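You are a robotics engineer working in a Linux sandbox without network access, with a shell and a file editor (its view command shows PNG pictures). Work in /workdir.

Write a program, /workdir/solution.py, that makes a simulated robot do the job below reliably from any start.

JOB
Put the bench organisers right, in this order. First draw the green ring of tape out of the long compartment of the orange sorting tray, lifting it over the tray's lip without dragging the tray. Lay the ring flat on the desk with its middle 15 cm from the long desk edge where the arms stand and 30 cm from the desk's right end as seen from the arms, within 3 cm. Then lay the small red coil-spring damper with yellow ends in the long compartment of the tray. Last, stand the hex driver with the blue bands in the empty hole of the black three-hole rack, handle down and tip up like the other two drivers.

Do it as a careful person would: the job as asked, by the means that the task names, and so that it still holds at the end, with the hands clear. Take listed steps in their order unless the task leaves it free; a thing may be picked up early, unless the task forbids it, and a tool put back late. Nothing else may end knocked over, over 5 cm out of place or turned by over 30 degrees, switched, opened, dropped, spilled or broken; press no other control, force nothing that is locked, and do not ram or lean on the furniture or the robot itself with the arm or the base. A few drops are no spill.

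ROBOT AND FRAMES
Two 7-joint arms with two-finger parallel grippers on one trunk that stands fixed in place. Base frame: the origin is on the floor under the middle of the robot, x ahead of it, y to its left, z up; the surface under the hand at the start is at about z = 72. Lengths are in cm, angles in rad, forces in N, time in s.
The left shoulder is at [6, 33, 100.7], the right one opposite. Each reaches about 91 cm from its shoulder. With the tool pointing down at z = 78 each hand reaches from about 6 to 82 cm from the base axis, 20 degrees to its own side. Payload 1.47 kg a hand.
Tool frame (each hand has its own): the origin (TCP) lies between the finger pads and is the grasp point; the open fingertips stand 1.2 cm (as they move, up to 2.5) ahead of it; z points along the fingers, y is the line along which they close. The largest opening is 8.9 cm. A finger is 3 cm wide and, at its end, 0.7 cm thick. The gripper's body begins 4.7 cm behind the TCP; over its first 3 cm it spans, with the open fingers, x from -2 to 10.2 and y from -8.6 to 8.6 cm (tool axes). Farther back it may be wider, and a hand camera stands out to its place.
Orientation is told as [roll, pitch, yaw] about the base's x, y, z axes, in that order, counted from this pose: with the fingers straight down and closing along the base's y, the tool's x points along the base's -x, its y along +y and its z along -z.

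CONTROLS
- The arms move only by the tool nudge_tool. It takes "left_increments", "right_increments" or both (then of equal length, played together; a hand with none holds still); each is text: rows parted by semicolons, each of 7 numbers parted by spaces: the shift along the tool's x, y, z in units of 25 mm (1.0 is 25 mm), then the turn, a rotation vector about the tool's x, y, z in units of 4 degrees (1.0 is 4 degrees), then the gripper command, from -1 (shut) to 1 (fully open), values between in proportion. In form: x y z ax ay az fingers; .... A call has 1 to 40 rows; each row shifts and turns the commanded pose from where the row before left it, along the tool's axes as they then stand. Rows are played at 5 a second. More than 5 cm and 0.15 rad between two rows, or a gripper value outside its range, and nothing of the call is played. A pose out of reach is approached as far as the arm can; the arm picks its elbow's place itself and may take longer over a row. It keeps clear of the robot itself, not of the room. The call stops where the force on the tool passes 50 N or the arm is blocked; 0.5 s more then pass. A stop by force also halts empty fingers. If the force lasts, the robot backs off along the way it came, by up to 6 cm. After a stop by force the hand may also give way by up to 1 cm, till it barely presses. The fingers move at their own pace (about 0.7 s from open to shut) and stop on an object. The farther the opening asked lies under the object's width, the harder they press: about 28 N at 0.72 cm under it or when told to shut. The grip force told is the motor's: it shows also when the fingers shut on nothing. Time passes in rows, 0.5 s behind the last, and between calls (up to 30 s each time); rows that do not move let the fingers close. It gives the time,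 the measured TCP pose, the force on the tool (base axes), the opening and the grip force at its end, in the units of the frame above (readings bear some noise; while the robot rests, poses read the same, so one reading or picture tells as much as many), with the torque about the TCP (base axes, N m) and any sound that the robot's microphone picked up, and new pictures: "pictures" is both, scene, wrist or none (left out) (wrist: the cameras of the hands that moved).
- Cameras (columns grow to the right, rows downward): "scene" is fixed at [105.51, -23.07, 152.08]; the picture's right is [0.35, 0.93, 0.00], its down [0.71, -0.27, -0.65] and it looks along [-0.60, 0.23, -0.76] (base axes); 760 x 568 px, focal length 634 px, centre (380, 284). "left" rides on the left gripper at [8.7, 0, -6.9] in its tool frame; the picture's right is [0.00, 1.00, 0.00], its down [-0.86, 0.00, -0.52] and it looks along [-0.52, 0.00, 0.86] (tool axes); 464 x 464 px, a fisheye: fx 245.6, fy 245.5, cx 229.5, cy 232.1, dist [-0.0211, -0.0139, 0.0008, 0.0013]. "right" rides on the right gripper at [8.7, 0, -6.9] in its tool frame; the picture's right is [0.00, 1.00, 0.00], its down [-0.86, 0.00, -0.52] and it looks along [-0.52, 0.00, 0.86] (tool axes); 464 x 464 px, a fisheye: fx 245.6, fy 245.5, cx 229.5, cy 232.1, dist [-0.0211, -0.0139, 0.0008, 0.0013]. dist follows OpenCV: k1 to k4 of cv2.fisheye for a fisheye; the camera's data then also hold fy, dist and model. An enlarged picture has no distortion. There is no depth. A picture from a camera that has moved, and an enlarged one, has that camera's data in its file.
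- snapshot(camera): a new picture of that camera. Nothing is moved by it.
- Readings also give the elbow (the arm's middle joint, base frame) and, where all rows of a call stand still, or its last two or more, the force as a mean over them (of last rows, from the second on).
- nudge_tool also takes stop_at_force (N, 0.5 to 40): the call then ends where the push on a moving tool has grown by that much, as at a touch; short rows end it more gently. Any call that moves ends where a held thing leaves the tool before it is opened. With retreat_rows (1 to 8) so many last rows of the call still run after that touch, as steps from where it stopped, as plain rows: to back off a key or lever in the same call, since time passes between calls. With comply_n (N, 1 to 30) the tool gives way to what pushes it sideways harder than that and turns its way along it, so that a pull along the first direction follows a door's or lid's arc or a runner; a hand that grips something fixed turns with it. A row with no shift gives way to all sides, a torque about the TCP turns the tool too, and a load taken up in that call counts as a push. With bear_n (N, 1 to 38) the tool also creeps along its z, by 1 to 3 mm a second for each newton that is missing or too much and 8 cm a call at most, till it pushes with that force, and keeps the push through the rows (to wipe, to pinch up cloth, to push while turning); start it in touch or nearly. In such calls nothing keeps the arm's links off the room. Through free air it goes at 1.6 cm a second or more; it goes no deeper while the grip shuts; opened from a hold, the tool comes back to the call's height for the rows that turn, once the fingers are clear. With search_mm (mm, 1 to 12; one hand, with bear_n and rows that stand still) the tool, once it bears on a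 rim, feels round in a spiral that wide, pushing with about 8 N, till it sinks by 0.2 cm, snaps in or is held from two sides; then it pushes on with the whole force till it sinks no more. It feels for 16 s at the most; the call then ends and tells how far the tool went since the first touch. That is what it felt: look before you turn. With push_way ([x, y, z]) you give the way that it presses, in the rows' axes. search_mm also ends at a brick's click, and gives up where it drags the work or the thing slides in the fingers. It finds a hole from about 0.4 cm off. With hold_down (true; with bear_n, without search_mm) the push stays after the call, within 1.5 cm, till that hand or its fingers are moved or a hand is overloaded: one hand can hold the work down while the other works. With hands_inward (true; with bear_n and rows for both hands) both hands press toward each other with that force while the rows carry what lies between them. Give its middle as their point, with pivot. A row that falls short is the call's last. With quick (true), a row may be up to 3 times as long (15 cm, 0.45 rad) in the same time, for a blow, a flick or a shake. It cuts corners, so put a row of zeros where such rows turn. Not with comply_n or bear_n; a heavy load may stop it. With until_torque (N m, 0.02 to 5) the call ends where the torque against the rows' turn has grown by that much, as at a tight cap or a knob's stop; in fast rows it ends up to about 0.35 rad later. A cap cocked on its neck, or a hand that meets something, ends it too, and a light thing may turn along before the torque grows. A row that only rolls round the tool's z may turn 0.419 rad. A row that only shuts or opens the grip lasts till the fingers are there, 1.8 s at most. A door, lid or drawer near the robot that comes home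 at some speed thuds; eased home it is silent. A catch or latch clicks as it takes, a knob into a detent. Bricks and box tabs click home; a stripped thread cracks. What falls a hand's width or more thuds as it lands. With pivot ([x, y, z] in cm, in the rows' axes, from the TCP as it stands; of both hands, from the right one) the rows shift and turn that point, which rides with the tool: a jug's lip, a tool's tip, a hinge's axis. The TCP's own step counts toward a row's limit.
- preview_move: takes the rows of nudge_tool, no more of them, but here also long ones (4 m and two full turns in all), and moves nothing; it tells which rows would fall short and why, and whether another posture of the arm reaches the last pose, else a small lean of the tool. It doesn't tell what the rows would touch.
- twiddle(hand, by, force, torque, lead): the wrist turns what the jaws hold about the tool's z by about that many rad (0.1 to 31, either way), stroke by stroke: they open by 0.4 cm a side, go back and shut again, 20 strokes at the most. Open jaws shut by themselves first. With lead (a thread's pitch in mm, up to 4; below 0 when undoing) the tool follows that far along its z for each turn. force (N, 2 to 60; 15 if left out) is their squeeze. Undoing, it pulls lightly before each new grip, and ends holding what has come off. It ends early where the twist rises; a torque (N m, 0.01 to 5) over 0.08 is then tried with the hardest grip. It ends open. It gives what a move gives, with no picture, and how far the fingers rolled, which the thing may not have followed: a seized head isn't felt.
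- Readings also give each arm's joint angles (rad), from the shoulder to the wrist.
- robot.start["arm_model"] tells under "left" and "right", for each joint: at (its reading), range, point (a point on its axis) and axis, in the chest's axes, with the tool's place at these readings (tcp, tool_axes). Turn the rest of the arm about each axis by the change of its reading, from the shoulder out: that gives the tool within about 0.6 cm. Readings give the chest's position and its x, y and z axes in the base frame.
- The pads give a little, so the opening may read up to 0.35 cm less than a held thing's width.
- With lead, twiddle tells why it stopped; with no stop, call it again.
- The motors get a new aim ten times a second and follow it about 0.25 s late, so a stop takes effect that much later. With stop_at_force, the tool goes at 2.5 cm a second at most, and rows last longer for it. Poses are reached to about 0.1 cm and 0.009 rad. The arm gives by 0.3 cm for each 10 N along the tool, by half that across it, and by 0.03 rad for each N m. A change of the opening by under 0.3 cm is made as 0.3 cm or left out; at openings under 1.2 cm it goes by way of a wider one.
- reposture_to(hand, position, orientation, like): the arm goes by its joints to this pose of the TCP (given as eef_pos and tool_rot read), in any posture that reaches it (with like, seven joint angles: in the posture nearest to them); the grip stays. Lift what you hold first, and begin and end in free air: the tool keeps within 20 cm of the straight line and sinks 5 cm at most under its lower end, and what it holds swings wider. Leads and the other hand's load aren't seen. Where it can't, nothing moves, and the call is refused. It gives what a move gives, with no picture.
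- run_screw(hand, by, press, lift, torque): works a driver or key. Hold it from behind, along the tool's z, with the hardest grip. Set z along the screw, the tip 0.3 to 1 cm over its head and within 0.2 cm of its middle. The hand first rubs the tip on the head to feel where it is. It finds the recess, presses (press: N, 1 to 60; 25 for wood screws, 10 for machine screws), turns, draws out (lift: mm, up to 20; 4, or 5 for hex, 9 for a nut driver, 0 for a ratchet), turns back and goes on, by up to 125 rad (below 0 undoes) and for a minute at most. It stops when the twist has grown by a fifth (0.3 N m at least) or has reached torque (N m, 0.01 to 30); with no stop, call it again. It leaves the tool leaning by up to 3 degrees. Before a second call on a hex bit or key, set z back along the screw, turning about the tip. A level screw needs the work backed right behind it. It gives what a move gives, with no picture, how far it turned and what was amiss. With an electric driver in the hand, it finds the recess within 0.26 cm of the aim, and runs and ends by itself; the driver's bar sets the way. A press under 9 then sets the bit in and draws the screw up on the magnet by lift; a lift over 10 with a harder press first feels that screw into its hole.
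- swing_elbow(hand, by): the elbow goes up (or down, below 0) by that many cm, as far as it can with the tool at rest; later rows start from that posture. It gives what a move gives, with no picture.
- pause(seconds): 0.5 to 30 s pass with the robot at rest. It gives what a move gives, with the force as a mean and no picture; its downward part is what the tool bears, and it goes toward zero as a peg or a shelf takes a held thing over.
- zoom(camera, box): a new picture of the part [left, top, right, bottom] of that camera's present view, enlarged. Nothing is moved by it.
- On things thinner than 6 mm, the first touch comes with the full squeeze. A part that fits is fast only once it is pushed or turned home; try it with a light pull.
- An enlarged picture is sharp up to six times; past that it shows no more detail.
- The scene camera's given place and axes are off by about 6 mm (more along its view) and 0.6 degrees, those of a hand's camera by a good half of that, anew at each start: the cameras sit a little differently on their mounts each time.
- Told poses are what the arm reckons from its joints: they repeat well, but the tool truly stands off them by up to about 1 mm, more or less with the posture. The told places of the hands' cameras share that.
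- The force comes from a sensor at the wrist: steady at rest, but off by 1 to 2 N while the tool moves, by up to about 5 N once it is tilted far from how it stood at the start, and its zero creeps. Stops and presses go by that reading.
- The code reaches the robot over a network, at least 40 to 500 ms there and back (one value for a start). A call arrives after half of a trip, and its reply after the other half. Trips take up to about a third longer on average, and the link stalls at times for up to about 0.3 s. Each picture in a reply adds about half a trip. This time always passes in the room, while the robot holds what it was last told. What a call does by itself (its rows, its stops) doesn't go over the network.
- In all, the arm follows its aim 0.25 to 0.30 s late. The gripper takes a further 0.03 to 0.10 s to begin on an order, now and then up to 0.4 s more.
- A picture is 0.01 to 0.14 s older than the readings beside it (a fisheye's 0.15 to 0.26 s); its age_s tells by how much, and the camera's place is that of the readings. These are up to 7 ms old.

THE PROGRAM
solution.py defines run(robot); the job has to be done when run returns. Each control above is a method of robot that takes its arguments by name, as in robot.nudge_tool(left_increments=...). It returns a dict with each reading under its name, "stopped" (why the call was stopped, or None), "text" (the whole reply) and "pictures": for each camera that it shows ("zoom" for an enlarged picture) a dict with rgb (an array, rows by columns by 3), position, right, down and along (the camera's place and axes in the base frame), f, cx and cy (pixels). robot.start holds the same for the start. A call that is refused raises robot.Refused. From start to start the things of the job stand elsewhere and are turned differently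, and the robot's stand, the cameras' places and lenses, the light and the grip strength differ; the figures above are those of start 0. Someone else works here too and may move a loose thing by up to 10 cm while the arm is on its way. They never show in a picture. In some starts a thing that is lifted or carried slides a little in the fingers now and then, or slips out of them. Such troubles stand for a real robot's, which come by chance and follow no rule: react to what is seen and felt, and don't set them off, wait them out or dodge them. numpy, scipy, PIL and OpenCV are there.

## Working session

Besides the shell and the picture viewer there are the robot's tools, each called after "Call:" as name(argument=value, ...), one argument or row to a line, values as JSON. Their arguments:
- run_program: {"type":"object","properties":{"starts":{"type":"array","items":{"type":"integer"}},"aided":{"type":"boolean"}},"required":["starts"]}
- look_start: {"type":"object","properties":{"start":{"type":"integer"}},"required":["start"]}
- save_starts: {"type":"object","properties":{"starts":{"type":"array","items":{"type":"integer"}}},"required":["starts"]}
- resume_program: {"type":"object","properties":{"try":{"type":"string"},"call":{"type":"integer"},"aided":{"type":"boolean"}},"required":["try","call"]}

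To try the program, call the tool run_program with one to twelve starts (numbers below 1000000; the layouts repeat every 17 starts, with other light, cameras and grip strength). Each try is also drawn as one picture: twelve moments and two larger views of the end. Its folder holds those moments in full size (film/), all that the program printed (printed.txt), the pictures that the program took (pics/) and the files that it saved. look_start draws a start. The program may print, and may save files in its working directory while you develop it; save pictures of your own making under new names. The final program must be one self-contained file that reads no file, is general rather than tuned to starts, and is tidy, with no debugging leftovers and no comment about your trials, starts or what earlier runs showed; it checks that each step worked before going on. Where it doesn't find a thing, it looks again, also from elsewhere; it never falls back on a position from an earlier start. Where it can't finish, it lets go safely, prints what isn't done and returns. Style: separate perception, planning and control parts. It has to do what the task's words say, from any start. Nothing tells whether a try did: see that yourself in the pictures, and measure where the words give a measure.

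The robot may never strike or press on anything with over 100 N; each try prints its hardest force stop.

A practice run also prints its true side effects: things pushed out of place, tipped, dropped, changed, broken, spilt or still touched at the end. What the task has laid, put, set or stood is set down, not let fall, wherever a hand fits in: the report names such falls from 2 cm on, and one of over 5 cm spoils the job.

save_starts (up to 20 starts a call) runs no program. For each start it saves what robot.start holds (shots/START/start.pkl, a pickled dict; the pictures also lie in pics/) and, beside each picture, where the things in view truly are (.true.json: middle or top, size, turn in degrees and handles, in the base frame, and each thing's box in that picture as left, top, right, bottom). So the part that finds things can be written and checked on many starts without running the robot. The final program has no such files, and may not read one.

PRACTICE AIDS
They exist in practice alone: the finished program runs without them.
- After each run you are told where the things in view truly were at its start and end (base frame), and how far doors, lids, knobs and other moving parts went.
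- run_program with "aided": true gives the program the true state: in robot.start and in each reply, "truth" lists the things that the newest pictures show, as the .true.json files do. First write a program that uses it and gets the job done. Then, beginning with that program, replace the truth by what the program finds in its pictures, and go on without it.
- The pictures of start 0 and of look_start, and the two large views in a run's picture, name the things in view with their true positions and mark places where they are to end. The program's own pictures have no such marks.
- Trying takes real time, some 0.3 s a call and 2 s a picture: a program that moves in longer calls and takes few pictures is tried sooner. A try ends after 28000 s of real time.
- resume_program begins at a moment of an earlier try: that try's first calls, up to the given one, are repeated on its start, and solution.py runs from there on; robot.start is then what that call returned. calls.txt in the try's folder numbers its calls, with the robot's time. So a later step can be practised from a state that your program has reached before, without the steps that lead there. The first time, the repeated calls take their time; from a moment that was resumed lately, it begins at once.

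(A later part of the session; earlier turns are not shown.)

```bash
cd /workdir && sed -n 1,420p solution_v5.py
```

```text
"""Put the bench organisers right.

1. Lift the green tape ring out of the tray and lay it at the asked place on the desk.
2. Lay the red damper in the tray's long compartment.
3. Stand the blue-banded hex driver in the rack's empty hole.

The parts of this file: geometry, perception, planning, control, and the job itself.
Lengths are in cm, angles in rad, and places in the robot's base frame.
"""
from dataclasses import dataclass, replace
from itertools import islice
from operator import itemgetter

import cv2
import numpy as np
from scipy.spatial.transform import Rotation

# ======================================================================================
# The things of the job, the robot's hand, and geometry
# ======================================================================================

DESK_Z = 72.0
TAPE_FROM_EDGE, TAPE_FROM_END = 15.0, 30.0

TAPE_RADIUS, TAPE_CORE_RADIUS, TAPE_HEIGHT = 3.1, 2.05, 1.9
TRAY_LENGTH, TRAY_WIDTH, TRAY_HEIGHT, TRAY_FLOOR, TRAY_WALL = 15.0, 13.0, 2.2, 0.4, 0.3
BAY_OFFSET, BAY_LENGTH, BAY_WIDTH = 3.7, 12.4, 7.0     # the tray's long compartment
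DAMPER_RADIUS, DAMPER_END = 0.7, 2.2                   # its yellow ends, from its middle
DRIVER_LENGTH, DRIVER_RADIUS = 16.8, 0.8
DRIVER_SHAFT, DRIVER_TOP_BAND, DRIVER_END_BANDS = 2.3, -0.25, -7.0      # from its middle toward its tip
RACK_HEIGHT, RACK_FLOOR = 5.0, 0.4
HOLE_SIZE, HOLE_PITCH = 2.1, 3.2
STANDING_BAND = RACK_FLOOR + DRIVER_LENGTH / 2 + DRIVER_TOP_BAND - RACK_HEIGHT      # over the rack's top

FULL_OPENING = 8.9
FINGER_HALF_WIDTH, FINGER_THICKNESS = 1.5, 1.6         # just above its thin end
CAMERA_IN_TOOL = np.array([8.7, 0.0, -6.9])

UP = np.array([0.0, 0.0, 1.0])
FINGERS_DOWN = np.diag([-1.0, 1.0, -1.0])


def wrap(angle, period=2 * np.pi):
    return (angle + period / 2) % period - period / 2


def heading(angle):
    return np.array([np.cos(angle), np.sin(angle), 0.0])


def bearing(vector):
    return float(np.arctan2(vector[1], vector[0]))


def at_height(point, z):
    return np.array([point[0], point[1], z], float)


def flat_distance(a, b):
    return float(np.hypot(a[0] - b[0], a[1] - b[1]))


def finger_reach(opening):
    """How far the fingertips stand ahead of the TCP; they swing on an arc as they close."""
    return float(np.interp(opening, [0.0, 1.6, 3.6, 6.2, 8.0, 8.9], [2.47, 2.55, 2.5, 2.12, 1.6, 1.25]))


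@dataclass(frozen=True, eq=False)
class Pose:
    """A tool pose: the roll tilts the closing line out of the level, and the pitch turns about that line.

    The yaw is not wrapped: it tells the way round.
    """
    pos: np.ndarray
    yaw: float
    pitch: float = 0.0
    roll: float = 0.0

    @property
    def axes(self):
        return Rotation.from_euler("ZXY", [self.yaw, self.roll, self.pitch]).as_matrix() @ FINGERS_DOWN

    @property
    def angles(self):
        return np.array([self.yaw, self.pitch, self.roll])

    def moved(self, shift):
        return replace(self, pos=self.pos + shift)

    def at(self, z):
        return replace(self, pos=at_height(self.pos, z))

    def steps_to(self, goal, shift, turn):
        """Evenly spaced poses up to the goal, no farther apart than shift and turn."""
        way, swing = goal.pos - self.pos, goal.angles - self.angles
        count = max(1, int(np.ceil(max(np.linalg.norm(way) / shift, np.linalg.norm(swing) / turn))))
        return [Pose(self.pos + way * k / count, *(self.angles + swing * k / count)) for k in range(1, count)] + [goal]


def steps_along(start, poses, shift, turn):
    steps = []
    for before, after in zip([start, *poses], poses):
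        steps += before.steps_to(after, shift, turn)
    return steps


# ======================================================================================
# Perception: cameras and pictures
# ======================================================================================

@dataclass(frozen=True, eq=False)
class Camera:
    position: np.ndarray
    axes: np.ndarray          # columns: the picture's right, its down, and the line of sight
    focal: np.ndarray
    centre: np.ndarray
    size: tuple               # columns, rows
    fisheye: object           # the fisheye's coefficients, or None

    @classmethod
    def of(cls, picture):
        axes = np.column_stack([picture[key] for key in ("right", "down", "along")])
        return cls(np.array(picture["position"], float), Rotation.from_matrix(axes).as_matrix(),
                   np.array([picture["f"], picture.get("fy", picture["f"])], float),
                   np.array([picture["cx"], picture["cy"]], float), picture["rgb"].shape[1::-1],
                   np.array(picture["dist"], float) if picture.get("model") == "fisheye" else None)

    def project(self, points):
        """Pixels of points (..., 3); what lies behind the camera lands far outside the picture."""
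        local = (np.asarray(points, float) - self.position) @ self.axes
        depth = np.maximum(local[..., 2:], 1e-3)
        plane = local[..., :2] / depth
        if self.fisheye is not None:
            radius = np.linalg.norm(plane, axis=-1, keepdims=True) + 1e-9
            angle = np.arctan(radius)
            plane = plane / radius * angle * np.polyval([*self.fisheye[::-1], 1.0], angle ** 2)
        return np.where(local[..., 2:] > 1e-3, np.clip(plane * self.focal + self.centre, -1e4, 1e4), -1e4)

    def box_around(self, point, radius):
        """The part of the picture that shows a ball, for a zoom; None if it is out of view."""
        pixel = self.project(point)
        if np.any(pixel < 0) or np.any(pixel > self.size):
            return None
        span = radius * self.focal[0] / np.linalg.norm(point - self.position) / min(self.size)
        half = np.clip(span, 1 / 12, 0.35) * np.array(self.size)
        middle = np.clip(pixel, half, self.size - half)
        return [int(round(v)) for v in (*(middle - half), *(middle + half))]


GRID = 0.25              # spacing of the level grids on which pictures are searched
COLOURS = {"red": (355, 24, 0.45), "orange": (28, 22, 0.45), "yellow": (60, 22, 0.45),     # hue, spread, saturation
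           "green": (130, 58, 0.3), "blue": (212, 32, 0.45)}


def ramp(value, low, high):
    return np.clip((value - low) / (high - low), 0.0, 1.0)


class View:
    """A picture as layers: one for each colour (0 to 1), "copper" for a bright orange, and "dark" and "warm" (logs)."""

    def __init__(self, picture):
        self.camera = Camera.of(picture)
        rgb = cv2.GaussianBlur(picture["rgb"].astype(np.float32), (0, 0), 0.7)
        top = rgb.max(axis=2)
        greyish = rgb[(top - rgb.min(axis=2) < 0.3 * top) & (top > 20) & (top < 220)]
        if len(greyish) > 1000:
            rgb /= np.median(greyish / greyish.mean(axis=1, keepdims=True), axis=0)
        hue, saturation, value = cv2.split(cv2.cvtColor(rgb, cv2.COLOR_RGB2HSV))
        saturation = saturation * value / (value + 15)
        self.layers = {name: ramp(saturation, 0.08, full) * ramp(np.abs(wrap(hue - middle, 360)), spread, spread / 2)
                       for name, (middle, spread, full) in COLOURS.items()}
        self.layers["dark"] = np.log(263 / (rgb.mean(axis=2) + 8))
        self.layers["warm"] = np.log((rgb[..., 0] + 20) / (rgb[..., 2] + 20))
        self.layers["copper"] = np.minimum(rgb[..., 0] - rgb[..., 1], 2 * (rgb[..., 1] - rgb[..., 2])) / 60

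    def sample(self, layer, points):
        """The layer's values at points (rows, columns, 3)."""
        pixels = self.camera.project(points).astype(np.float32)
        border = cv2.BORDER_REPLICATE if layer == "dark" else cv2.BORDER_CONSTANT
        return np.concatenate([cv2.remap(self.layers[layer], part, None, cv2.INTER_LINEAR, borderMode=border)
                               for part in np.split(pixels, range(30000, len(pixels), 30000))])

    def spots(self, layer, area, size, count):
        """The points of a level grid where a spot of about this size stands out in the layer, the clearest first."""
        plan, blur = self.sample(layer, area), 0.3 * size / GRID
        relief = cv2.GaussianBlur(plan, (0, 0), blur) - cv2.GaussianBlur(plan, (0, 0), 2.5 * blur)
        peak = (relief > 0.01) & (relief >= cv2.dilate(relief, np.ones((7, 7))))
        return area[peak][np.argsort(-relief[peak])[:count]]


def lattice(xs, ys, z=0.0):
    """Points (len(xs), len(ys), 3) on a level grid."""
    return np.stack(np.meshgrid(np.array(xs, float), np.array(ys, float), [z], indexing="ij"), axis=-1)[:, :, 0]


# ======================================================================================
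# Perception: finding the things
# ======================================================================================

@dataclass(frozen=True, eq=False)
class Sighting:
    pos: np.ndarray
    yaw: float
    score: float


class Guesses:
    """Many guesses (x, y, yaw) at a thing's place, for reading a view at the thing's own points."""

    def __init__(self, view, places, z):
        self.view = view
        self.origin = np.c_[places[:, :2], np.full(len(places), z)][:, None]
        self.ahead = np.c_[np.cos(places[:, 2]), np.sin(places[:, 2]), np.zeros(len(places))][:, None]
        self.left = np.cross(UP, self.ahead)

    def read(self, layer, points, radius=0.0):
        """Values (guess, point). With a radius, the points lie on the seen side of a lying cylinder."""
        along, across, up = np.reshape(points, (-1, 3)).T[..., None]
        world = self.origin + along * self.ahead + across * self.left + up * UP
        if radius:
            toward = self.view.camera.position - self.origin
            toward -= self.ahead * np.sum(toward * self.ahead, axis=-1, keepdims=True)
            world += radius * toward / np.linalg.norm(toward, axis=-1, keepdims=True)
        return self.view.sample(layer, world)

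    def mean(self, layer, points, radius=0.0):
        return self.read(layer, points, radius).mean(axis=1)


def all_of(*cues):
    """High only where every cue is."""
    return np.prod(np.clip(cues, 1e-4, None), axis=0) ** (1 / len(cues))


def circle(radius, count=20):
    return radius * np.array([heading(angle) for angle in np.arange(count) * 2 * np.pi / count])


def sides(length, width, count):
    """Points (4, count, 3) along the sides of a rectangle, short of its corners."""
    run = np.linspace(-0.38, 0.38, count)
    return np.array([lattice([sign * length / 2], run * width)[0] for sign in (1, -1)]
                    + [lattice(run * length, [sign * width / 2])[:, 0] for sign in (1, -1)])


def match_tape(at):
    """A green ring round a core that is not green."""
    ring = at.read("green", circle(TAPE_CORE_RADIUS + 0.15)) + at.read("green", circle(TAPE_RADIUS - 0.3))
    quarters = (ring / 2 - at.read("green", circle(TAPE_CORE_RADIUS - 0.15))).reshape(len(ring), 4, -1).mean(axis=2)
    return all_of(*quarters.T) - at.mean("green", circle(1.0, 6))


def match_tray(at):
    """Orange up to the outline of a box, and not beyond it."""
    def orange(margin):
        rim = sides(TRAY_LENGTH + 2 * margin, TRAY_WIDTH + 2 * margin, 6)
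        return np.minimum(at.read("orange", rim), at.read("orange", rim - TRAY_HEIGHT * UP))
    step = (orange(-0.2) + orange(-0.8) - orange(0.2) - orange(0.8)) / 2
    return np.clip(step.reshape(len(step), 4, -1).mean(axis=2), 0.0, None).mean(axis=1)


def match_damper(at):
    """Two yellow ends with a red coil between them."""
    across = [-0.45, 0.0, 0.45]
    ends = [at.mean("yellow", lattice([sign * DAMPER_END], across), 0.4)
            - at.mean("yellow", lattice([sign * DAMPER_END], [-1.0, 1.0]), 0.4)
            - at.mean("yellow", lattice([sign * (DAMPER_END - 1.1), sign * (DAMPER_END + 1.1)], [0.0]), 0.4)
            for sign in (1, -1)]
    coil = np.linspace(-1.6, 1.6, 12)
    red = at.mean("red", lattice(coil, across), 0.4) - at.mean("red", lattice(coil[::2], [-1.1, 1.1]), 0.4)
    return all_of(*ends, 2 * red)


def match_driver(at):
    """Blue bands at both ends of a handle, and a thin copper shaft ahead of it."""
    bands = [at.mean("blue", lattice(np.add(middle, [-spread, 0, spread]), [-0.5, 0.0, 0.5]), 0.6)
             - at.mean("blue", lattice([middle], [-1.2, 1.2]), 0.6)
             - at.mean("blue", lattice([middle - 1.4, middle + 1.4], [0.0]), 0.6) / 2
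             for middle, spread in ((DRIVER_TOP_BAND, 0.15), (DRIVER_END_BANDS, 0.45))]
    shaft = [at.mean("orange", lattice(run, [-0.06, 0.06])) - at.mean("orange", lattice(run, [-0.5, 0.5]))
             for run in np.linspace(DRIVER_SHAFT + 0.3, DRIVER_LENGTH / 2 - 0.3, 8).reshape(2, -1)]
    return all_of(*bands, *shaft)


def match_square(at):
    """A dark square, the size of a hole of the rack, in an even and lighter frame."""
    step = sum(sign * at.read("dark", sides(HOLE_SIZE + margin, HOLE_SIZE + margin, 6))
               for sign, margin in ((-1, 0.2), (-1, 0.6), (1, -0.2), (1, -0.6))) / 2
    contrast = all_of(*step.reshape(len(step), 4, -1).mean(axis=2).T)
    unevenness = at.read("dark", sides(HOLE_SIZE + 0.9, HOLE_SIZE + 0.9, 4)).std(axis=1)
    return contrast / (contrast + 0.2 + 2 * unevenness)


def match_standing(at, colour, place):
    """The copper shaft of a driver that stands in the rack; with a colour, also its top band."""
    def ridge(layer, up, inner, outer):
        middle = np.array([place, 0.0, up])
        return at.read(layer, middle + circle(inner, 6)).max(axis=1) - at.mean(layer, middle + circle(outer, 6))
    shaft = np.mean([ridge("orange", STANDING_BAND + up, 0.15, 0.8) for up in (3.5, 5.0, 6.5)], axis=0)
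    return all_of(shaft, ridge(colour, STANDING_BAND, 0.7, 1.9)) if colour else shaft


def match_neighbours(at):
    """Two drivers, one of them red-banded, that stand in line with a hole."""
    return np.max([all_of(match_standing(at, "red", red * HOLE_PITCH), match_standing(at, None, other * HOLE_PITCH))
                   for red, other in ((1, 2), (2, 1), (1, -1))], axis=0)


def match_empty_hole(at):
    return all_of(match_square(at), match_neighbours(at))


def match_stood_driver(at):
    return match_standing(at, "blue", 0.0)


@dataclass(frozen=True)
class Kind:
    """How a thing is recognised."""
    name: str
    match: object       # scores guesses at its place
    z: float            # height of its origin
    radius: float       # of a ball that holds it
    layer: str          # the layer in which it shows as spots
    spot_size: float
    spots: tuple        # where they lie along its axis
    turns: int          # directions to try
    period: float       # the turn after which it looks the same
    sure: float         # the score that a close view of it reaches


ROUND = 1e-9            # the period of a thing that looks the same at any turn
TAPE = Kind("green tape ring", match_tape, DESK_Z + TRAY_FLOOR / 2 + TAPE_HEIGHT, 6.0,
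            "green", 1.0, (2.55,), 36, ROUND, 0.35)
TRAY = Kind("orange tray", match_tray, DESK_Z + TRAY_HEIGHT, 13.0,
            "orange", 1.0, (0.0, 3.5, 7.0), 36, np.pi, 0.48)
DAMPER = Kind("red damper", match_damper, DESK_Z + DAMPER_RADIUS, 6.0,
              "yellow", 1.0, (DAMPER_END,), 36, np.pi, 0.45)
DRIVER = Kind("blue-banded driver", match_driver, DESK_Z + DRIVER_RADIUS, 12.0,
              "blue", 1.0, (DRIVER_TOP_BAND, DRIVER_END_BANDS), 120, 2 * np.pi, 0.38)
HOLE = Kind("rack's empty hole", match_empty_hole, DESK_Z + RACK_HEIGHT, 12.0,
            "dark", HOLE_SIZE, (0.0,), 120, 2 * np.pi, 0.55)


def climb(score, start, steps, rounds):
    """The best point near the start, by grids of five steps a side that shrink round the best so far."""
    offsets = np.stack(np.meshgrid(*[np.arange(-2, 3)] * len(start)), axis=-1).reshape(-1, len(start))
    offsets = offsets[np.argsort(np.abs(offsets).sum(axis=1))] * steps
    for k in range(rounds):
        points = start + offsets * 0.6 ** k
        scores = score(points)
        start = points[np.argmax(scores)]
    return start, float(scores.max())


def fit(view, match, pos, yaw, turn):
    """The best match within about a centimetre of a place; turn is the first step in yaw."""
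    best, score = climb(lambda places: match(Guesses(view, places, pos[2])),
                        np.array([pos[0], pos[1], yaw]), np.array([0.25, 0.25, turn]), 7)
    return Sighting(at_height(best, pos[2]), best[2], score)


def find(view, kind, near, reach):
    """Places within reach of a point where the view shows something like the thing, the likeliest first."""
    span = np.arange(-reach - kind.radius, reach + kind.radius, GRID)
    spots = view.spots(kind.layer, lattice(near[0] + span, near[1] + span, kind.z), kind.spot_size, 120)
    places = np.array([(*(spot - along * heading(yaw))[:2], yaw) for spot in spots for along in kind.spots
                       for yaw in np.arange(kind.turns) * 2 * np.pi / kind.turns]).reshape(-1, 3)
    places = places[np.linalg.norm(places[:, :2] - near[:2], axis=1) < reach]
    if len(places):
        places = places[np.argsort(-kind.match(Guesses(view, places, kind.z)))]
    sightings = []
    while len(places) and len(sightings) < 6:
        sightings.append(fit(view, kind.match, at_height(places[0], kind.z), places[0, 2], 3.0 / kind.turns))
        places = places[np.linalg.norm(places[:, :2] - places[0, :2], axis=1) > 1.5]
    return sorted(sightings, key=lambda seen: -seen.score)


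def find_close(view, kind, near, reach, rises):
    """The likeliest sighting in a close view, whose scale tells roughly by which of the rises the thing lies higher."""
    eye, heights = view.camera.position, kind.z + np.array(rises)
    clues = [seen for z in heights for seen in find(view, replace(kind, z=z), near, reach)[:1]]
    sightings = [fit(view, kind.match, eye + (clue.pos - eye) * (z - eye[2]) / (clue.pos[2] - eye[2]), clue.yaw, 0.02)
                 for z in heights for clue in clues]
    return max(sightings, key=lambda seen: seen.score / (1.05 if is_raised(seen, kind) else 1.0), default=None)


def is_raised(seen, kind):
    return seen.pos[2] > kind.z + 0.5


def recognise(view, kind, near, reach):
    """The thing, where the view surely shows it within reach of a point; else None."""
    return next((seen for seen in find(view, kind, near, reach) if seen.score >= kind.sure), None)


# ======================================================================================
# Perception: the desk's edges, and the driver's seat in the fingers
# ======================================================================================

@dataclass(frozen=True, eq=False)
class Desk:
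    corner: np.ndarray      # where the edge at the robot meets the right end
    yaw: float              # from that edge across the desk

    def point(self, from_edge, from_end):
        return self.corner + from_edge * heading(self.yaw) + from_end * heading(self.yaw + np.pi / 2)


def floor_borders(view, step=0.4):
    """Points at desk height where the desk's own hue gives way to the warmer floor.

    Each comes with its slope toward the floor, and with how steeply it is seen: a slanting view places it less well.
    """
    area = lattice(np.arange(8.0, 120.0, step), np.arange(-110.0, 110.0, step), DESK_Z)
    sight = view.camera.position - area
    steepness = sight[..., 2] / np.linalg.norm(sight, axis=-1)
    pixels = view.camera.project(area)
    in_view = np.all((pixels > 3) & (pixels + 4 < view.camera.size), axis=-1)
```

Call:
run_program(
  starts=[70,71,72,73,74,75,76,77,94,95,96,97],
)

```text
start 70: the program ran to its end; ended at 169 s after 111 calls; force stops 0; side effects: none; picture: runs/034_start70/film.png
truly, at the start (base frame, cm): insulating tape middle [43.7, 10.0, 73.3], turned -90.0 degrees; desk front top [37.0, 38.0, 72.0], turned -90.0 degrees; spare damper middle [37.1, 52.1, 72.7], turned -93.0 degrees; sorting tray top [43.7, 10.0, 72.4], turned -90.0 degrees; blue banded hex driver middle [35.4, -22.0, 72.8], turned -90.0 degrees; left rack hole top [68.0, -28.8, 72.4], turned -90.0 degrees; wheel nut middle [56.6, 32.6, 72.7], turned -70.0 degrees; wheel nut middle [56.6, 34.3, 72.7], turned -90.0 degrees; wheel nut middle [58.4, 32.6, 72.7], turned -30.0 degrees; rod end middle [38.1, 13.5, 72.6], turned -100.0 degrees; parts dish middle [57.5, 33.4, 72.8], turned -90.0 degrees; wheel nut middle [58.4, 34.3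, 72.7], turned -50.0 degrees; rod end middle [37.5, 12.1, 72.6], turned -15.0 degrees; rod end middle [35.2, 14.0, 72.6], turned -70.0 degrees; sorting tray middle [40.0, 10.0, 73.1], turned -90.0 degrees; charger mode dial middle [69.2, 21.4, 77.0], turned to 35.0 degrees (shut -35.0, open 35.0)
truly, at the end (base frame, cm): insulating tape middle [37.5, -9.6, 72.9], turned -90.0 degrees; desk front top [37.0, 38.0, 72.0], turned -90.0 degrees; spare damper middle [43.5, 9.7, 73.1], turned -90.0 degrees; sorting tray top [43.7, 10.0, 72.4], turned -90.0 degrees; blue banded hex driver middle [68.0, -28.8, 80.8], turned 73.0 degrees; left rack hole top [68.0, -28.8, 72.4], turned -90.0 degrees; large sealing ring middle [58.6, 66.3, 72.9], turned -90.0 degrees; wheel nut middle [56.6, 34.3, 72.7], turned -90.0 degrees
truly, parts that move: charger mode dial turns from -35 (shut) to 35 (open) degrees: 35 at the start, 35 to 35 on the way, 35 at the end; charger start button slides from 0 (shut) to 2 (open) mm: -0 at the start, -0 to -0 on the way, -0 at the end; kitchen scale tare button slides from 0 (shut) to 2 (open) mm: -0 at the start, -0 to -0 on the way, -0 at the end
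All three steps are done.

start 71: the program ran to its end; ended at 256 s after 149 calls; force stops 0; side effects: none; picture: runs/034_start71/film.png
truly, at the start (base frame, cm): insulating tape middle [43.7, 15.0, 73.3], turned -90.0 degrees; desk front top [37.0, 43.0, 72.0], turned -90.0 degrees; spare damper middle [32.5, 28.2, 72.7], turned 178.0 degrees; sorting tray top [43.7, 15.0, 72.4], turned -90.0 degrees; blue banded hex driver middle [35.4, -17.0, 72.8], turned -90.0 degrees; left rack hole top [68.0, -23.8, 72.4], turned -90.0 degrees; cleaning toothbrush middle [53.5, -15.0, 72.8], turned -87.0 degrees; rod end middle [38.1, 18.5, 72.6], turned -100.0 degrees; bottle cap middle [67.5, -14.0, 82.7], turned -90.0 degrees; sorting tray middle [40.0, 15.0, 73.1], turned -90.0 degrees; rod end middle [37.5, 17.1, 72.6], turned -15.0 degrees; rod end middle [35.2, 19.0, 72.6], turned -70.0 degrees; cell checker middle [58.0, 16.0, 73.2], turned -98.0 degrees; dusting brush middle [58.0, -15.0, 72.8], turned -82.0 degrees; ball bearing middle [38.0, 12.2, 72.6], turned -90.0 degrees; wheel nut middle [56.6, 37.6, 72.7], turned -70.0 degrees
truly, at the end (base frame, cm): insulating tape middle [38.3, -5.3, 72.9], turned -85.0 degrees; desk front top [37.0, 43.0, 72.0], turned -90.0 degrees; spare damper middle [44.2, 14.7, 73.1], turned 91.0 degrees; sorting tray top [43.7, 15.0, 72.4], turned -90.0 degrees; blue banded hex driver middle [67.7, -23.7, 80.8], turned 89.0 degrees; left rack hole top [67.9, -23.8, 72.4], turned -89.0 degrees; wheel nut middle [56.6, 39.3, 72.7], turned -90.0 degrees; wheel nut middle [56.6, 37.6, 72.7], turned -70.0 degrees; parts dish middle [57.5, 38.4, 72.8], turned -90.0 degrees; wheel nut middle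 [58.4, 39.3, 72.7], turned -50.0 degrees; large sealing ring middle [58.6, 71.3, 72.9], turned -90.0 degrees; wheel nut middle [58.4, 37.6, 72.7], turned -30.0 degrees
truly, parts that move: charger start button slides from 0 (shut) to 2 (open) mm: -0 at the start, -0 to -0 on the way, -0 at the end; kitchen scale tare button slides from 0 (shut) to 2 (open) mm: -0 at the start, -0 to -0 on the way, -0 at the end; charger mode dial turns from -35 (shut) to 35 (open) degrees: 35 at the start, 35 to 35 on the way, 35 at the end
Setback: stopped in row 12 (right hand): the held thing left the tool
Setback: the blue-banded driver is not where it was seen
All three steps are done.

start 72: the program ran to its end; ended at 184 s after 106 calls; force stops 0; side effects: none; picture: runs/034_start72/film.png
truly, at the start (base frame, cm): insulating tape middle [38.7, 10.0, 73.3], turned -90.0 degrees; desk front top [32.0, 38.0, 72.0], turned -90.0 degrees; spare damper middle [41.0, 36.1, 72.7], turned -95.0 degrees; sorting tray top [38.7, 10.0, 72.4], turned -90.0 degrees; blue banded hex driver middle [30.4, -22.0, 72.8], turned -90.0 degrees; left rack hole top [63.0, -28.8, 72.4], turned -90.0 degrees; bottle cap middle [62.5, -19.0, 82.7], turned -90.0 degrees; charger mode dial middle [64.2, 21.4, 77.0], turned to 35.0 degrees (shut -35.0, open 35.0); charger start button middle [64.2, 18.1, 76.2], slid to -0.0 (shut 0.0, open 0.2); cell checker middle [53.0, 11.0, 73.2], turned -98.0 degrees; shock oil bottle middle [62.5, -19.0, 77.6], turned -90.0 degrees; dusting brush middle [53.0, -20.0, 72.8], turned -82.0 degrees; red banded hex driver middle [63.0, -32.0, 80.8], turned -90.0 degrees; cleaning toothbrush middle [48.5, -20.0, 72.8], turned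 -87.0 degrees; balance board middle [58.5, 27.5, 72.8], turned -90.0 degrees; battery charger middle [67.0, 23.0, 74.6], turned -90.0 degrees
truly, at the end (base frame, cm): insulating tape middle [32.7, -9.5, 72.9], turned -90.0 degrees; desk front top [32.0, 38.0, 72.0], turned -90.0 degrees; spare damper middle [39.1, 9.8, 73.1], turned -92.0 degrees; sorting tray top [38.7, 10.0, 72.4], turned -90.0 degrees; blue banded hex driver middle [63.0, -28.7, 80.8], turned 73.0 degrees; left rack hole top [63.0, -28.8, 72.4], turned -90.0 degrees; large sealing ring middle [53.6, 66.3, 72.9], turned -90.0 degrees; socket spanner middle [57.1, 69.7, 73.2], turned -125.0 degrees; wheel nut middle [51.6, 34.3, 72.7], turned -90.0 degrees; motor mount middle [55.0, 73.1, 73.2], turned -110.0 degrees; bag zip strip middle [61.1, 58.5, 72.5], turned -90.0 degrees; wheel nut middle [51.6, 32.6, 72.7], turned -70.0 degrees; wheel nut middle [53.4, 34.3, 72.7], turned -50.0 degrees; parts dish middle [52.5, 33.4, 72.8], turned -90.0 degrees; wheel nut middle [53.4, 32.6, 72.7], turned -30.0 degrees; foam tape pad middle [55.5, 77.9, 73.2], turned -118.0 degrees
truly, parts that move: charger mode dial turns from -35 (shut) to 35 (open) degrees: 35 at the start, 35 to 35 on the way, 35 at the end; charger start button slides from 0 (shut) to 2 (open) mm: -0 at the start, -0 to -0 on the way, -0 at the end; kitchen scale tare button slides from 0 (shut) to 2 (open) mm: -0 at the start, -0 to -0 on the way, -0 at the end
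All three steps are done.

start 73: the program ran to its end; ended at 281 s after 158 calls; force stops 0; side effects: none; picture: runs/034_start73/film.png
truly, at the start (base frame, cm): insulating tape middle [43.7, 15.0, 73.3], turned -90.0 degrees; desk front top [37.0, 43.0, 72.0], turned -90.0 degrees; spare damper middle [42.1, 28.4, 72.7], turned 107.0 degrees; sorting tray top [43.7, 15.0, 72.4], turned -90.0 degrees; blue banded hex driver middle [35.4, -17.0, 72.8], turned -90.0 degrees; left rack hole top [68.0, -23.8, 72.4], turned -90.0 degrees; bottle cap middle [67.5, -14.0, 82.7], turned -90.0 degrees; sorting tray middle [40.0, 15.0, 73.1], turned -90.0 degrees; rod end middle [38.1, 18.5, 72.6], turned -100.0 degrees; rod end middle [37.5, 17.1, 72.6], turned -15.0 degrees; cleaning toothbrush middle [53.5, -15.0, 72.8], turned -87.0 degrees; ball bearing middle [38.0, 12.2, 72.6], turned -90.0 degrees; rod end middle [35.2, 19.0, 72.6], turned -70.0 degrees; ball bearing middle [35.0, 13.0, 72.6], turned -90.0 degrees; ball bearing middle [36.0, 10.7, 72.6], turned -90.0 degrees; dusting brush middle [58.0, -15.0, 72.8], turned -82.0 degrees
truly, at the end (base frame, cm): insulating tape middle [37.9, -4.2, 72.9], turned -90.0 degrees; desk front top [37.0, 43.0, 72.0], turned -90.0 degrees; spare damper middle [44.2, 14.7, 73.1], turned 90.0 degrees; sorting tray top [43.8, 15.0, 72.4], turned -90.0 degrees; blue banded hex driver middle [67.9, -23.6, 80.8], turned 86.0 degrees; left rack hole top [68.0, -23.8, 72.4], turned -90.0 degrees; parts dish middle [57.5, 38.4, 72.8], turned -90.0 degrees; large sealing ring middle [58.6, 71.3, 72.9], turned -90.0 degrees
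truly, parts that move: charger mode dial turns from -35 (shut) to 35 (open) degrees: 35 at the start, 35 to 35 on the way, 35 at the end; kitchen scale tare button slides from 0 (shut) to 2 (open) mm: -0 at the start, -0 to -0 on the way, -0 at the end; charger start button slides from 0 (shut) to 2 (open) mm: -0 at the start, -0 to -0 on the way, -0 at the end
Setback: stopped in row 4 (right hand): the held thing left the tool
Setback: stopped in row 8 (left hand): the held thing left the tool
All three steps are done.

start 74: the program ran to its end; ended at 174 s after 110 calls; force stops 0; side effects: none; picture: runs/034_start74/film.png
truly, at the start (base frame, cm): insulating tape middle [38.7, 10.0, 73.3], turned -90.0 degrees; desk front top [32.0, 38.0, 72.0], turned -90.0 degrees; spare damper middle [40.3, 25.9, 72.7], turned 19.0 degrees; sorting tray top [38.7, 10.0, 72.4], turned -90.0 degrees; blue banded hex driver middle [30.4, -22.0, 72.8], turned -90.0 degrees; left rack hole top [63.0, -28.8, 72.4], turned -90.0 degrees; cleaning toothbrush middle [48.5, -20.0, 72.8], turned -87.0 degrees; dusting brush middle [53.0, -20.0, 72.8], turned -82.0 degrees; bottle cap middle [62.5, -19.0, 82.7], turned -90.0 degrees; rod end middle [33.1, 13.5, 72.6], turned -100.0 degrees; sorting tray middle [35.0, 10.0, 73.1], turned -90.0 degrees; cell checker middle [53.0, 11.0, 73.2], turned -98.0 degrees; rod end middle [32.5, 12.1, 72.6], turned -15.0 degrees; rod end middle [30.2, 14.0, 72.6], turned -70.0 degrees; ball bearing middle [33.0, 7.2, 72.6], turned -90.0 degrees; charger mode dial middle [64.2, 21.4, 77.0], turned to 35.0 degrees (shut -35.0, open 35.0)
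truly, at the end (base frame, cm): insulating tape middle [32.8, -10.0, 72.9], turned -90.0 degrees; desk front top [32.0, 38.0, 72.0], turned -90.0 degrees; spare damper middle [38.9, 9.7, 73.1], turned 90.0 degrees; sorting tray top [38.7, 10.0, 72.4], turned -90.0 degrees; blue banded hex driver middle [62.9, -28.8, 80.8], turned 73.0 degrees; left rack hole top [63.0, -28.8, 72.4], turned -90.0 degrees; large sealing ring middle [53.6, 66.3, 72.9], turned -90.0 degrees; socket spanner middle [57.1, 69.7, 73.2], turned -125.0 degrees; motor mount middle [55.0, 73.1, 73.2], turned -110.0 degrees; bag zip strip middle [61.1, 58.5, 72.5], turned -90.0 degrees; parts dish middle [52.5, 33.4, 72.8], turned -90.0 degrees; foam tape pad middle [55.5, 77.9, 73.2], turned -118.0 degrees
truly, parts that move: charger mode dial turns from -35 (shut) to 35 (open) degrees: 35 at the start, 35 to 35 on the way, 35 at the end; kitchen scale tare button slides from 0 (shut) to 2 (open) mm: -0 at the start, -0 to -0 on the way, -0 at the end; charger start button slides from 0 (shut) to 2 (open) mm: -0 at the start, -0 to -0 on the way, -0 at the end
All three steps are done.

start 75: the program ran to its end; ended at 183 s after 107 calls; force stops 0; side effects: none; picture: runs/034_start75/film.png
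truly, at the start (base frame, cm): insulating tape middle [38.7, 15.0, 73.3], turned -90.0 degrees; desk front top [32.0, 43.0, 72.0], turned -90.0 degrees; spare damper middle [35.3, 28.8, 72.7], turned 136.0 degrees; sorting tray top [38.7, 15.0, 72.4], turned -90.0 degrees; blue banded hex driver middle [30.4, -17.0, 72.8], turned -90.0 degrees; left rack hole top [63.0, -23.8, 72.4], turned -90.0 degrees; bottle cap middle [62.5, -14.0, 82.7], turned -90.0 degrees; red banded hex driver middle [63.0, -27.0, 80.8], turned -90.0 degrees; silver banded hex driver middle [63.0, -30.2, 80.8], turned -90.0 degrees; shock oil bottle middle [62.5, -14.0, 77.6], turned -90.0 degrees; driver rack middle [63.0, -27.0, 74.5], turned -90.0 degrees; dusting brush middle [53.0, -15.0, 72.8], turned -82.0 degrees; cleaning toothbrush middle [48.5, -15.0, 72.8], turned -87.0 degrees; kitchen scale tare button middle [68.4, -10.5, 73.9], slid to -0.0 (shut 0.0, open 0.2); rod end middle [33.1, 18.5, 72.6], turned -100.0 degrees; sorting tray middle [35.0, 15.0, 73.1], turned -90.0 degrees
truly, at the end (base frame, cm): insulating tape middle [33.2, -4.4, 72.9], turned -90.0 degrees; desk front top [32.0, 43.0, 72.0], turned -90.0 degrees; spare damper middle [39.2, 15.4, 73.1], turned 91.0 degrees; sorting tray top [38.7, 15.0, 72.4], turned -90.0 degrees; blue banded hex driver middle [62.9, -23.6, 80.8], turned 88.0 degrees; left rack hole top [63.0, -23.8, 72.4], turned -90.0 degrees; parts dish middle [52.5, 38.4, 72.8], turned -90.0 degrees; large sealing ring middle [53.6, 71.3, 72.9], turned -90.0 degrees; bag zip strip middle [61.1, 63.5, 72.5], turned -90.0 degrees; socket spanner middle [57.1, 74.7, 73.2], turned -125.0 degrees; motor mount middle [55.0, 78.1, 73.2],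 turned -110.0 degrees
truly, parts that move: kitchen scale tare button slides from 0 (shut) to 2 (open) mm: -0 at the start, -0 to -0 on the way, -0 at the end; charger mode dial turns from -35 (shut) to 35 (open) degrees: 35 at the start, 35 to 35 on the way, 35 at the end; charger start button slides from 0 (shut) to 2 (open) mm: -0 at the start, -0 to -0 on the way, -0 at the end
All three steps are done.

start 76: the program ran to its end; ended at 191 s after 113 calls; force stops 0; side effects: none; picture: runs/034_start76/film.png
truly, at the start (base frame, cm): insulating tape middle [38.7, 10.0, 73.3], turned -90.0 degrees; desk front top [32.0, 38.0, 72.0], turned -90.0 degrees; spare damper middle [27.5, 29.6, 72.7], turned 133.0 degrees; sorting tray top [38.7, 10.0, 72.4], turned -90.0 degrees; blue banded hex driver middle [30.4, -22.0, 72.8], turned -90.0 degrees; left rack hole top [63.0, -28.8, 72.4], turned -90.0 degrees; bottle cap middle [62.5, -19.0, 82.7], turned -90.0 degrees; charger mode dial middle [64.2, 21.4, 77.0], turned to 35.0 degrees (shut -35.0, open 35.0); charger start button middle [64.2, 18.1, 76.2], slid to -0.0 (shut 0.0, open 0.2); dusting brush middle [53.0, -20.0, 72.8], turned -82.0 degrees; cleaning toothbrush middle [48.5, -20.0, 72.8], turned -87.0 degrees; balance board middle [58.5, 27.5, 72.8], turned -90.0 degrees; battery charger middle [67.0, 23.0, 74.6], turned -90.0 degrees; shock oil bottle middle [62.5, -19.0, 77.6], turned -90.0 degrees; red banded hex driver middle [63.0, -32.0, 80.8], turned -90.0 degrees; wheel nut middle [53.4, 32.6, 72.7], turned -30.0 degrees
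truly, at the end (base frame, cm): insulating tape middle [32.2, -9.6, 72.9], turned -90.0 degrees; desk front top [32.0, 38.0, 72.0], turned -90.0 degrees; spare damper middle [38.7, 9.8, 73.1], turned 90.0 degrees; sorting tray top [38.7, 10.0, 72.4], turned -90.0 degrees; blue banded hex driver middle [62.9, -28.7, 80.8], turned 74.0 degrees; left rack hole top [63.0, -28.8, 72.4], turned -90.0 degrees; large sealing ring middle [53.6, 66.3, 72.9], turned -90.0 degrees; small sealing ring middle [55.9, 66.5, 73.0], turned -89.0 degrees; socket spanner middle [57.1, 69.7, 73.2], turned -125.0 degrees; motor mount middle [55.0, 73.1, 73.2], turned -110.0 degrees; bag zip strip middle [61.1, 58.5, 72.5], turned -90.0 degrees; parts dish middle [52.5, 33.4, 72.8], turned -90.0 degrees; foam tape pad middle [55.5, 77.9, 73.2], turned -118.0 degrees; pinion gear middle [61.5, 70.0, 73.2], turned -90.0 degrees
truly, parts that move: charger mode dial turns from -35 (shut) to 35 (open) degrees: 35 at the start, 35 to 35 on the way, 35 at the end; charger start button slides from 0 (shut) to 2 (open) mm: -0 at the start, -0 to -0 on the way, -0 at the end; kitchen scale tare button slides from 0 (shut) to 2 (open) mm: -0 at the start, -0 to -0 on the way, -0 at the end
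All three steps are done.

start 77: the program ran to its end; ended at 186 s after 113 calls; force stops 0; side effects: none; picture: runs/034_start77/film.png
truly, at the start (base frame, cm): insulating tape middle [38.7, 10.0, 73.3], turned -90.0 degrees; desk front top [32.0, 38.0, 72.0], turned -90.0 degrees; spare damper middle [30.1, 23.1, 72.7], turned -154.0 degrees; sorting tray top [38.7, 10.0, 72.4], turned -90.0 degrees; blue banded hex driver middle [30.4, -22.0, 72.8], turned -90.0 degrees; left rack hole top [63.0, -28.8, 72.4], turned -90.0 degrees; charger mode dial middle [64.2, 21.4, 77.0], turned to 35.0 degrees (shut -35.0, open 35.0); charger start button middle [64.2, 18.1, 76.2], slid to -0.0 (shut 0.0, open 0.2); bottle cap middle [62.5, -19.0, 82.7], turned -90.0 degrees; red banded hex driver middle [63.0, -32.0, 80.8], turned -90.0 degrees; balance board middle [58.5, 27.5, 72.8], turned -90.0 degrees; silver banded hex driver middle [63.0, -35.2, 80.8], turned -90.0 degrees; battery charger middle [67.0, 23.0, 74.6], turned -90.0 degrees; cell checker middle [53.0, 11.0, 73.2], turned -98.0 degrees; wheel nut middle [53.4, 32.6, 72.7], turned -30.0 degrees; wheel nut middle [51.6, 32.6, 72.7], turned -70.0 degrees
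truly, at the end (base frame, cm): insulating tape middle [32.8, -9.5, 72.9], turned -90.0 degrees; desk front top [32.0, 38.0, 72.0], turned -90.0 degrees; spare damper middle [38.7, 9.9, 73.1], turned -91.0 degrees; sorting tray top [38.6, 10.1, 72.4], turned -90.0 degrees; blue banded hex driver middle [62.9, -28.7, 80.8], turned 86.0 degrees; left rack hole top [63.0, -28.8, 72.4], turned -90.0 degrees; large sealing ring middle [53.6, 66.3, 72.9], turned -90.0 degrees; socket spanner middle [57.1, 69.7, 73.2], turned -125.0 degrees; motor mount middle [55.0, 73.1, 73.2], turned -110.0 degrees; bag zip strip middle [61.1, 58.5, 72.5], turned -90.0 degrees; parts dish middle [52.5, 33.4, 72.8], turned -90.0 degrees; foam tape pad middle [55.5, 77.9, 73.2], turned -118.0 degrees
truly, parts that move: charger mode dial turns from -35 (shut) to 35 (open) degrees: 35 at the start, 35 to 35 on the way, 35 at the end; charger start button slides from 0 (shut) to 2 (open) mm: -0 at the start, -0 to -0 on the way, -0 at the end; kitchen scale tare button slides from 0 (shut) to 2 (open) mm: -0 at the start, -0 to -0 on the way, -0 at the end
All three steps are done.

start 94: the program ran to its end; ended at 185 s after 125 calls; force stops 0; side effects: none; picture: runs/034_start94/film.png
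truly, at the start (base frame, cm): insulating tape middle [38.7, 10.0, 73.3], turned -90.0 degrees; desk front top [32.0, 38.0, 72.0], turned -90.0 degrees; spare damper middle [30.1, 23.1, 72.7], turned -154.0 degrees; sorting tray top [38.7, 10.0, 72.4], turned -90.0 degrees; blue banded hex driver middle [30.4, -22.0, 72.8], turned -90.0 degrees; left rack hole top [63.0, -28.8, 72.4], turned -90.0 degrees; bottle cap middle [62.5, -19.0, 82.7], turned -90.0 degrees; red banded hex driver middle [63.0, -32.0, 80.8], turned -90.0 degrees; silver banded hex driver middle [63.0, -35.2, 80.8], turned -90.0 degrees; shock oil bottle middle [62.5, -19.0, 77.6], turned -90.0 degrees; driver rack middle [63.0, -32.0, 74.5], turned -90.0 degrees; dusting brush middle [53.0, -20.0, 72.8], turned -82.0 degrees; kitchen scale tare button middle [68.4, -15.5, 73.9], slid to -0.0 (shut 0.0, open 0.2); cleaning toothbrush middle [48.5, -20.0, 72.8], turned -87.0 degrees; cell checker middle [53.0, 11.0, 73.2], turned -98.0 degrees; sorting tray middle [35.0, 10.0, 73.1], turned -90.0 degrees
truly, at the end (base frame, cm): insulating tape middle [33.3, -9.5, 72.9], turned -90.0 degrees; desk front top [32.0, 38.0, 72.0], turned -90.0 degrees; spare damper middle [38.5, 9.8, 73.1], turned -90.0 degrees; sorting tray top [38.7, 10.0, 72.4], turned -90.0 degrees; blue banded hex driver middle [63.0, -29.0, 80.8], turned 73.0 degrees; left rack hole top [63.0, -28.9, 72.4], turned -90.0 degrees; large sealing ring middle [53.6, 66.3, 72.9], turned -90.0 degrees; socket spanner middle [57.1, 69.7, 73.2], turned -125.0 degrees; wheel nut middle [51.6, 34.3, 72.7], turned -90.0 degrees; motor mount middle [55.0, 73.1, 73.2], turned -110.0 degrees; bag zip strip middle [61.1, 58.5, 72.5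], turned -90.0 degrees; wheel nut middle [51.6, 32.6, 72.7], turned -70.0 degrees; wheel nut middle [53.4, 34.3, 72.7], turned -50.0 degrees; parts dish middle [52.5, 33.4, 72.8], turned -90.0 degrees; wheel nut middle [53.4, 32.6, 72.7], turned -30.0 degrees; foam tape pad middle [55.5, 77.9, 73.2], turned -118.0 degrees
truly, parts that move: kitchen scale tare button slides from 0 (shut) to 2 (open) mm: -0 at the start, -0 to -0 on the way, -0 at the end; charger start button slides from 0 (shut) to 2 (open) mm: -0 at the start, -0 to -0 on the way, -0 at the end
All three steps are done.

start 95: the program ran to its end; ended at 306 s after 193 calls; force stops 0; side effects: none; picture: runs/034_start95/film.png
truly, at the start (base frame, cm): insulating tape middle [38.7, 0.0, 73.3], turned -90.0 degrees; desk front top [32.0, 28.0, 72.0], turned -90.0 degrees; spare damper middle [23.6, 32.3, 72.7], turned -74.0 degrees; sorting tray top [38.7, 0.0, 72.4], turned -90.0 degrees; blue banded hex driver middle [30.4, -32.0, 72.8], turned -90.0 degrees; left rack hole top [63.0, -38.8, 72.4], turned -90.0 degrees; bottle cap middle [62.5, -29.0, 82.7], turned -90.0 degrees; red banded hex driver middle [63.0, -42.0, 80.8], turned -90.0 degrees; silver banded hex driver middle [63.0, -45.2, 80.8], turned -90.0 degrees; cell checker middle [53.0, 1.0, 73.2], turned -98.0 degrees; sorting tray middle [35.0, 0.0, 73.1], turned -90.0 degrees; charger start button middle [64.2, 8.1, 76.2], slid to -0.0 (shut 0.0, open 0.2); driver rack middle [63.0, -42.0, 74.5], turned -90.0 degrees; charger mode dial middle [64.2, 11.4, 77.0], turned to 35.0 degrees (shut -35.0, open 35.0); rod end middle [33.1, 3.5, 72.6], turned -100.0 degrees; shock oil bottle middle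 [62.5, -29.0, 77.6], turned -90.0 degrees
truly, at the end (base frame, cm): insulating tape middle [32.9, -20.0, 72.9], turned -86.0 degrees; desk front top [32.0, 28.0, 72.0], turned -90.0 degrees; spare damper middle [38.7, -0.2, 73.1], turned -91.0 degrees; sorting tray top [38.7, 0.0, 72.4], turned -90.0 degrees; blue banded hex driver middle [63.1, -38.7, 80.8], turned 42.0 degrees; left rack hole top [63.0, -38.8, 72.4], turned -90.0 degrees; large sealing ring middle [53.6, 56.3, 72.9], turned -90.0 degrees; motor mount middle [55.0, 63.1, 73.2], turned -110.0 degrees; socket spanner middle [57.1, 59.7, 73.2], turned -125.0 degrees; foam tape pad middle [55.5, 67.9, 73.2], turned -118.0 degrees; silver banded hex driver middle [63.0, -45.2, 80.8], turned -90.0 degrees; red banded hex driver middle [63.0, -42.0, 80.8], turned -90.0 degrees; spares bag film middle [61.0, 66.2, 73.8], its own corners [[50.2, 83.5, 73.0], [50.2, 48.9, 72.5], [71.9, 48.9, 72.5], [71.9, 83.5, 73.0]], 93% lying open; bag zip strip middle [61.1, 48.5, 72.5], turned -90.0 degrees; gear cover middle [55.8, 74.5, 73.3], turned -110.0 degrees; foam strip middle [59.1, 71.0, 73.3], turned -82.0 degrees
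truly, parts that move: charger start button slides from 0 (shut) to 2 (open) mm: -0 at the start, -0 to -0 on the way, -0 at the end; charger mode dial turns from -35 (shut) to 35 (open) degrees: 35 at the start, 35 to 35 on the way, 35 at the end; kitchen scale tare button slides from 0 (shut) to 2 (open) mm: -0 at the start, -0 to -0 on the way, -0 at the end
Setback: the blue-banded driver is not where it was seen
Setback: stopped in row 4 (right hand): the held thing left the tool
Setback: the blue-banded driver is not where it was seen
All three steps are done.

start 96: the program ran to its end; ended at 229 s after 139 calls; force stops 0; side effects: none; picture: runs/034_start96/film.png
truly, at the start (base frame, cm): insulating tape middle [43.7, 15.0, 73.3], turned -90.0 degrees; desk front top [37.0, 43.0, 72.0], turned -90.0 degrees; spare damper middle [32.9, 43.8, 72.7], turned -44.0 degrees; sorting tray top [43.7, 15.0, 72.4], turned -90.0 degrees; blue banded hex driver middle [35.4, -17.0, 72.8], turned -90.0 degrees; left rack hole top [68.0, -23.8, 72.4], turned -90.0 degrees; bottle cap middle [67.5, -14.0, 82.7], turned -90.0 degrees; charger mode dial middle [69.2, 26.4, 77.0], turned to 35.0 degrees (shut -35.0, open 35.0); charger start button middle [69.2, 23.1, 76.2], slid to -0.0 (shut 0.0, open 0.2); balance board middle [63.5, 32.5, 72.8], turned -90.0 degrees; shock oil bottle middle [67.5, -14.0, 77.6], turned -90.0 degrees; wheel nut middle [58.4, 37.6, 72.7], turned -30.0 degrees; wheel nut middle [56.6, 37.6, 72.7], turned -70.0 degrees; parts dish middle [57.5, 38.4, 72.8], turned -90.0 degrees; red banded hex driver middle [68.0, -27.0, 80.8], turned -90.0 degrees; wheel nut middle [58.4, 39.3, 72.7], turned -50.0 degrees
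truly, at the end (base frame, cm): insulating tape middle [37.3, -5.4, 72.9], turned -90.0 degrees; desk front top [37.0, 43.0, 72.0], turned -90.0 degrees; spare damper middle [44.4, 15.4, 73.1], turned -89.0 degrees; sorting tray top [43.7, 15.0, 72.4], turned -90.0 degrees; blue banded hex driver middle [68.2, -23.8, 80.8], turned 89.0 degrees; left rack hole top [68.0, -23.8, 72.4], turned -90.0 degrees; parts dish middle [57.5, 38.4, 72.8], turned -90.0 degrees; large sealing ring middle [58.6, 71.3, 72.9], turned -90.0 degrees
truly, parts that move: charger mode dial turns from -35 (shut) to 35 (open) degrees: 35 at the start, 35 to 35 on the way, 35 at the end; charger start button slides from 0 (shut) to 2 (open) mm: -0 at the start, -0 to -0 on the way, -0 at the end; kitchen scale tare button slides from 0 (shut) to 2 (open) mm: -0 at the start, -0 to -0 on the way, -0 at the end
Setback: the red damper is not where it was seen
Setback: the blue-banded driver is not where it was seen
All three steps are done.

start 97: the program ran to its end; ended at 234 s after 136 calls; force stops 0; side effects: none; picture: runs/034_start97/film.png
truly, at the start (base frame, cm): insulating tape middle [38.7, 15.0, 73.3], turned -90.0 degrees; desk front top [32.0, 43.0, 72.0], turned -90.0 degrees; spare damper middle [23.7, 41.2, 72.7], turned -141.0 degrees; sorting tray top [38.7, 15.0, 72.4], turned -90.0 degrees; blue banded hex driver middle [30.4, -17.0, 72.8], turned -90.0 degrees; left rack hole top [63.0, -23.8, 72.4], turned -90.0 degrees; bottle cap middle [62.5, -14.0, 82.7], turned -90.0 degrees; cleaning toothbrush middle [48.5, -15.0, 72.8], turned -87.0 degrees; dusting brush middle [53.0, -15.0, 72.8], turned -82.0 degrees; shock oil bottle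 middle [62.5, -14.0, 77.6], turned -90.0 degrees; wheel nut middle [51.6, 37.6, 72.7], turned -70.0 degrees; parts dish middle [52.5, 38.4, 72.8], turned -90.0 degrees; charger mode dial middle [64.2, 26.4, 77.0], turned to 35.0 degrees (shut -35.0, open 35.0); sponge middle [53.0, 4.0, 73.6]; red banded hex driver middle [63.0, -27.0, 80.8], turned -90.0 degrees; balance board middle [58.5, 32.5, 72.8], turned -90.0 degrees
truly, at the end (base frame, cm): insulating tape middle [32.8, -4.6, 72.9], turned -90.0 degrees; desk front top [32.0, 43.0, 72.0], turned -90.0 degrees; spare damper middle [38.5, 14.8, 73.1], turned -89.0 degrees; sorting tray top [38.7, 15.0, 72.4], turned -90.0 degrees; blue banded hex driver middle [63.0, -23.6, 80.8], turned 88.0 degrees; left rack hole top [63.0, -23.8, 72.4], turned -90.0 degrees; wheel nut middle [51.6, 37.6, 72.7], turned -70.0 degrees; parts dish middle [52.5, 38.4, 72.8], turned -90.0 degrees; large sealing ring middle [53.6, 71.3, 72.9], turned -90.0 degrees; bag zip strip middle [61.1, 63.5, 72.5], turned -90.0 degrees; socket spanner middle [57.1, 74.7, 73.2], turned -125.0 degrees; motor mount middle [55.0, 78.1, 73.2], turned -110.0 degrees
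truly, parts that move: charger mode dial turns from -35 (shut) to 35 (open) degrees: 35 at the start, 35 to 35 on the way, 35 at the end; kitchen scale tare button slides from 0 (shut) to 2 (open) mm: -0 at the start, -0 to -0 on the way, -0 at the end; charger start button slides from 0 (shut) to 2 (open) mm: -0 at the start, -0 to -0 on the way, -0 at the end
Setback: the blue-banded driver is not where it was seen
All three steps are done.
```

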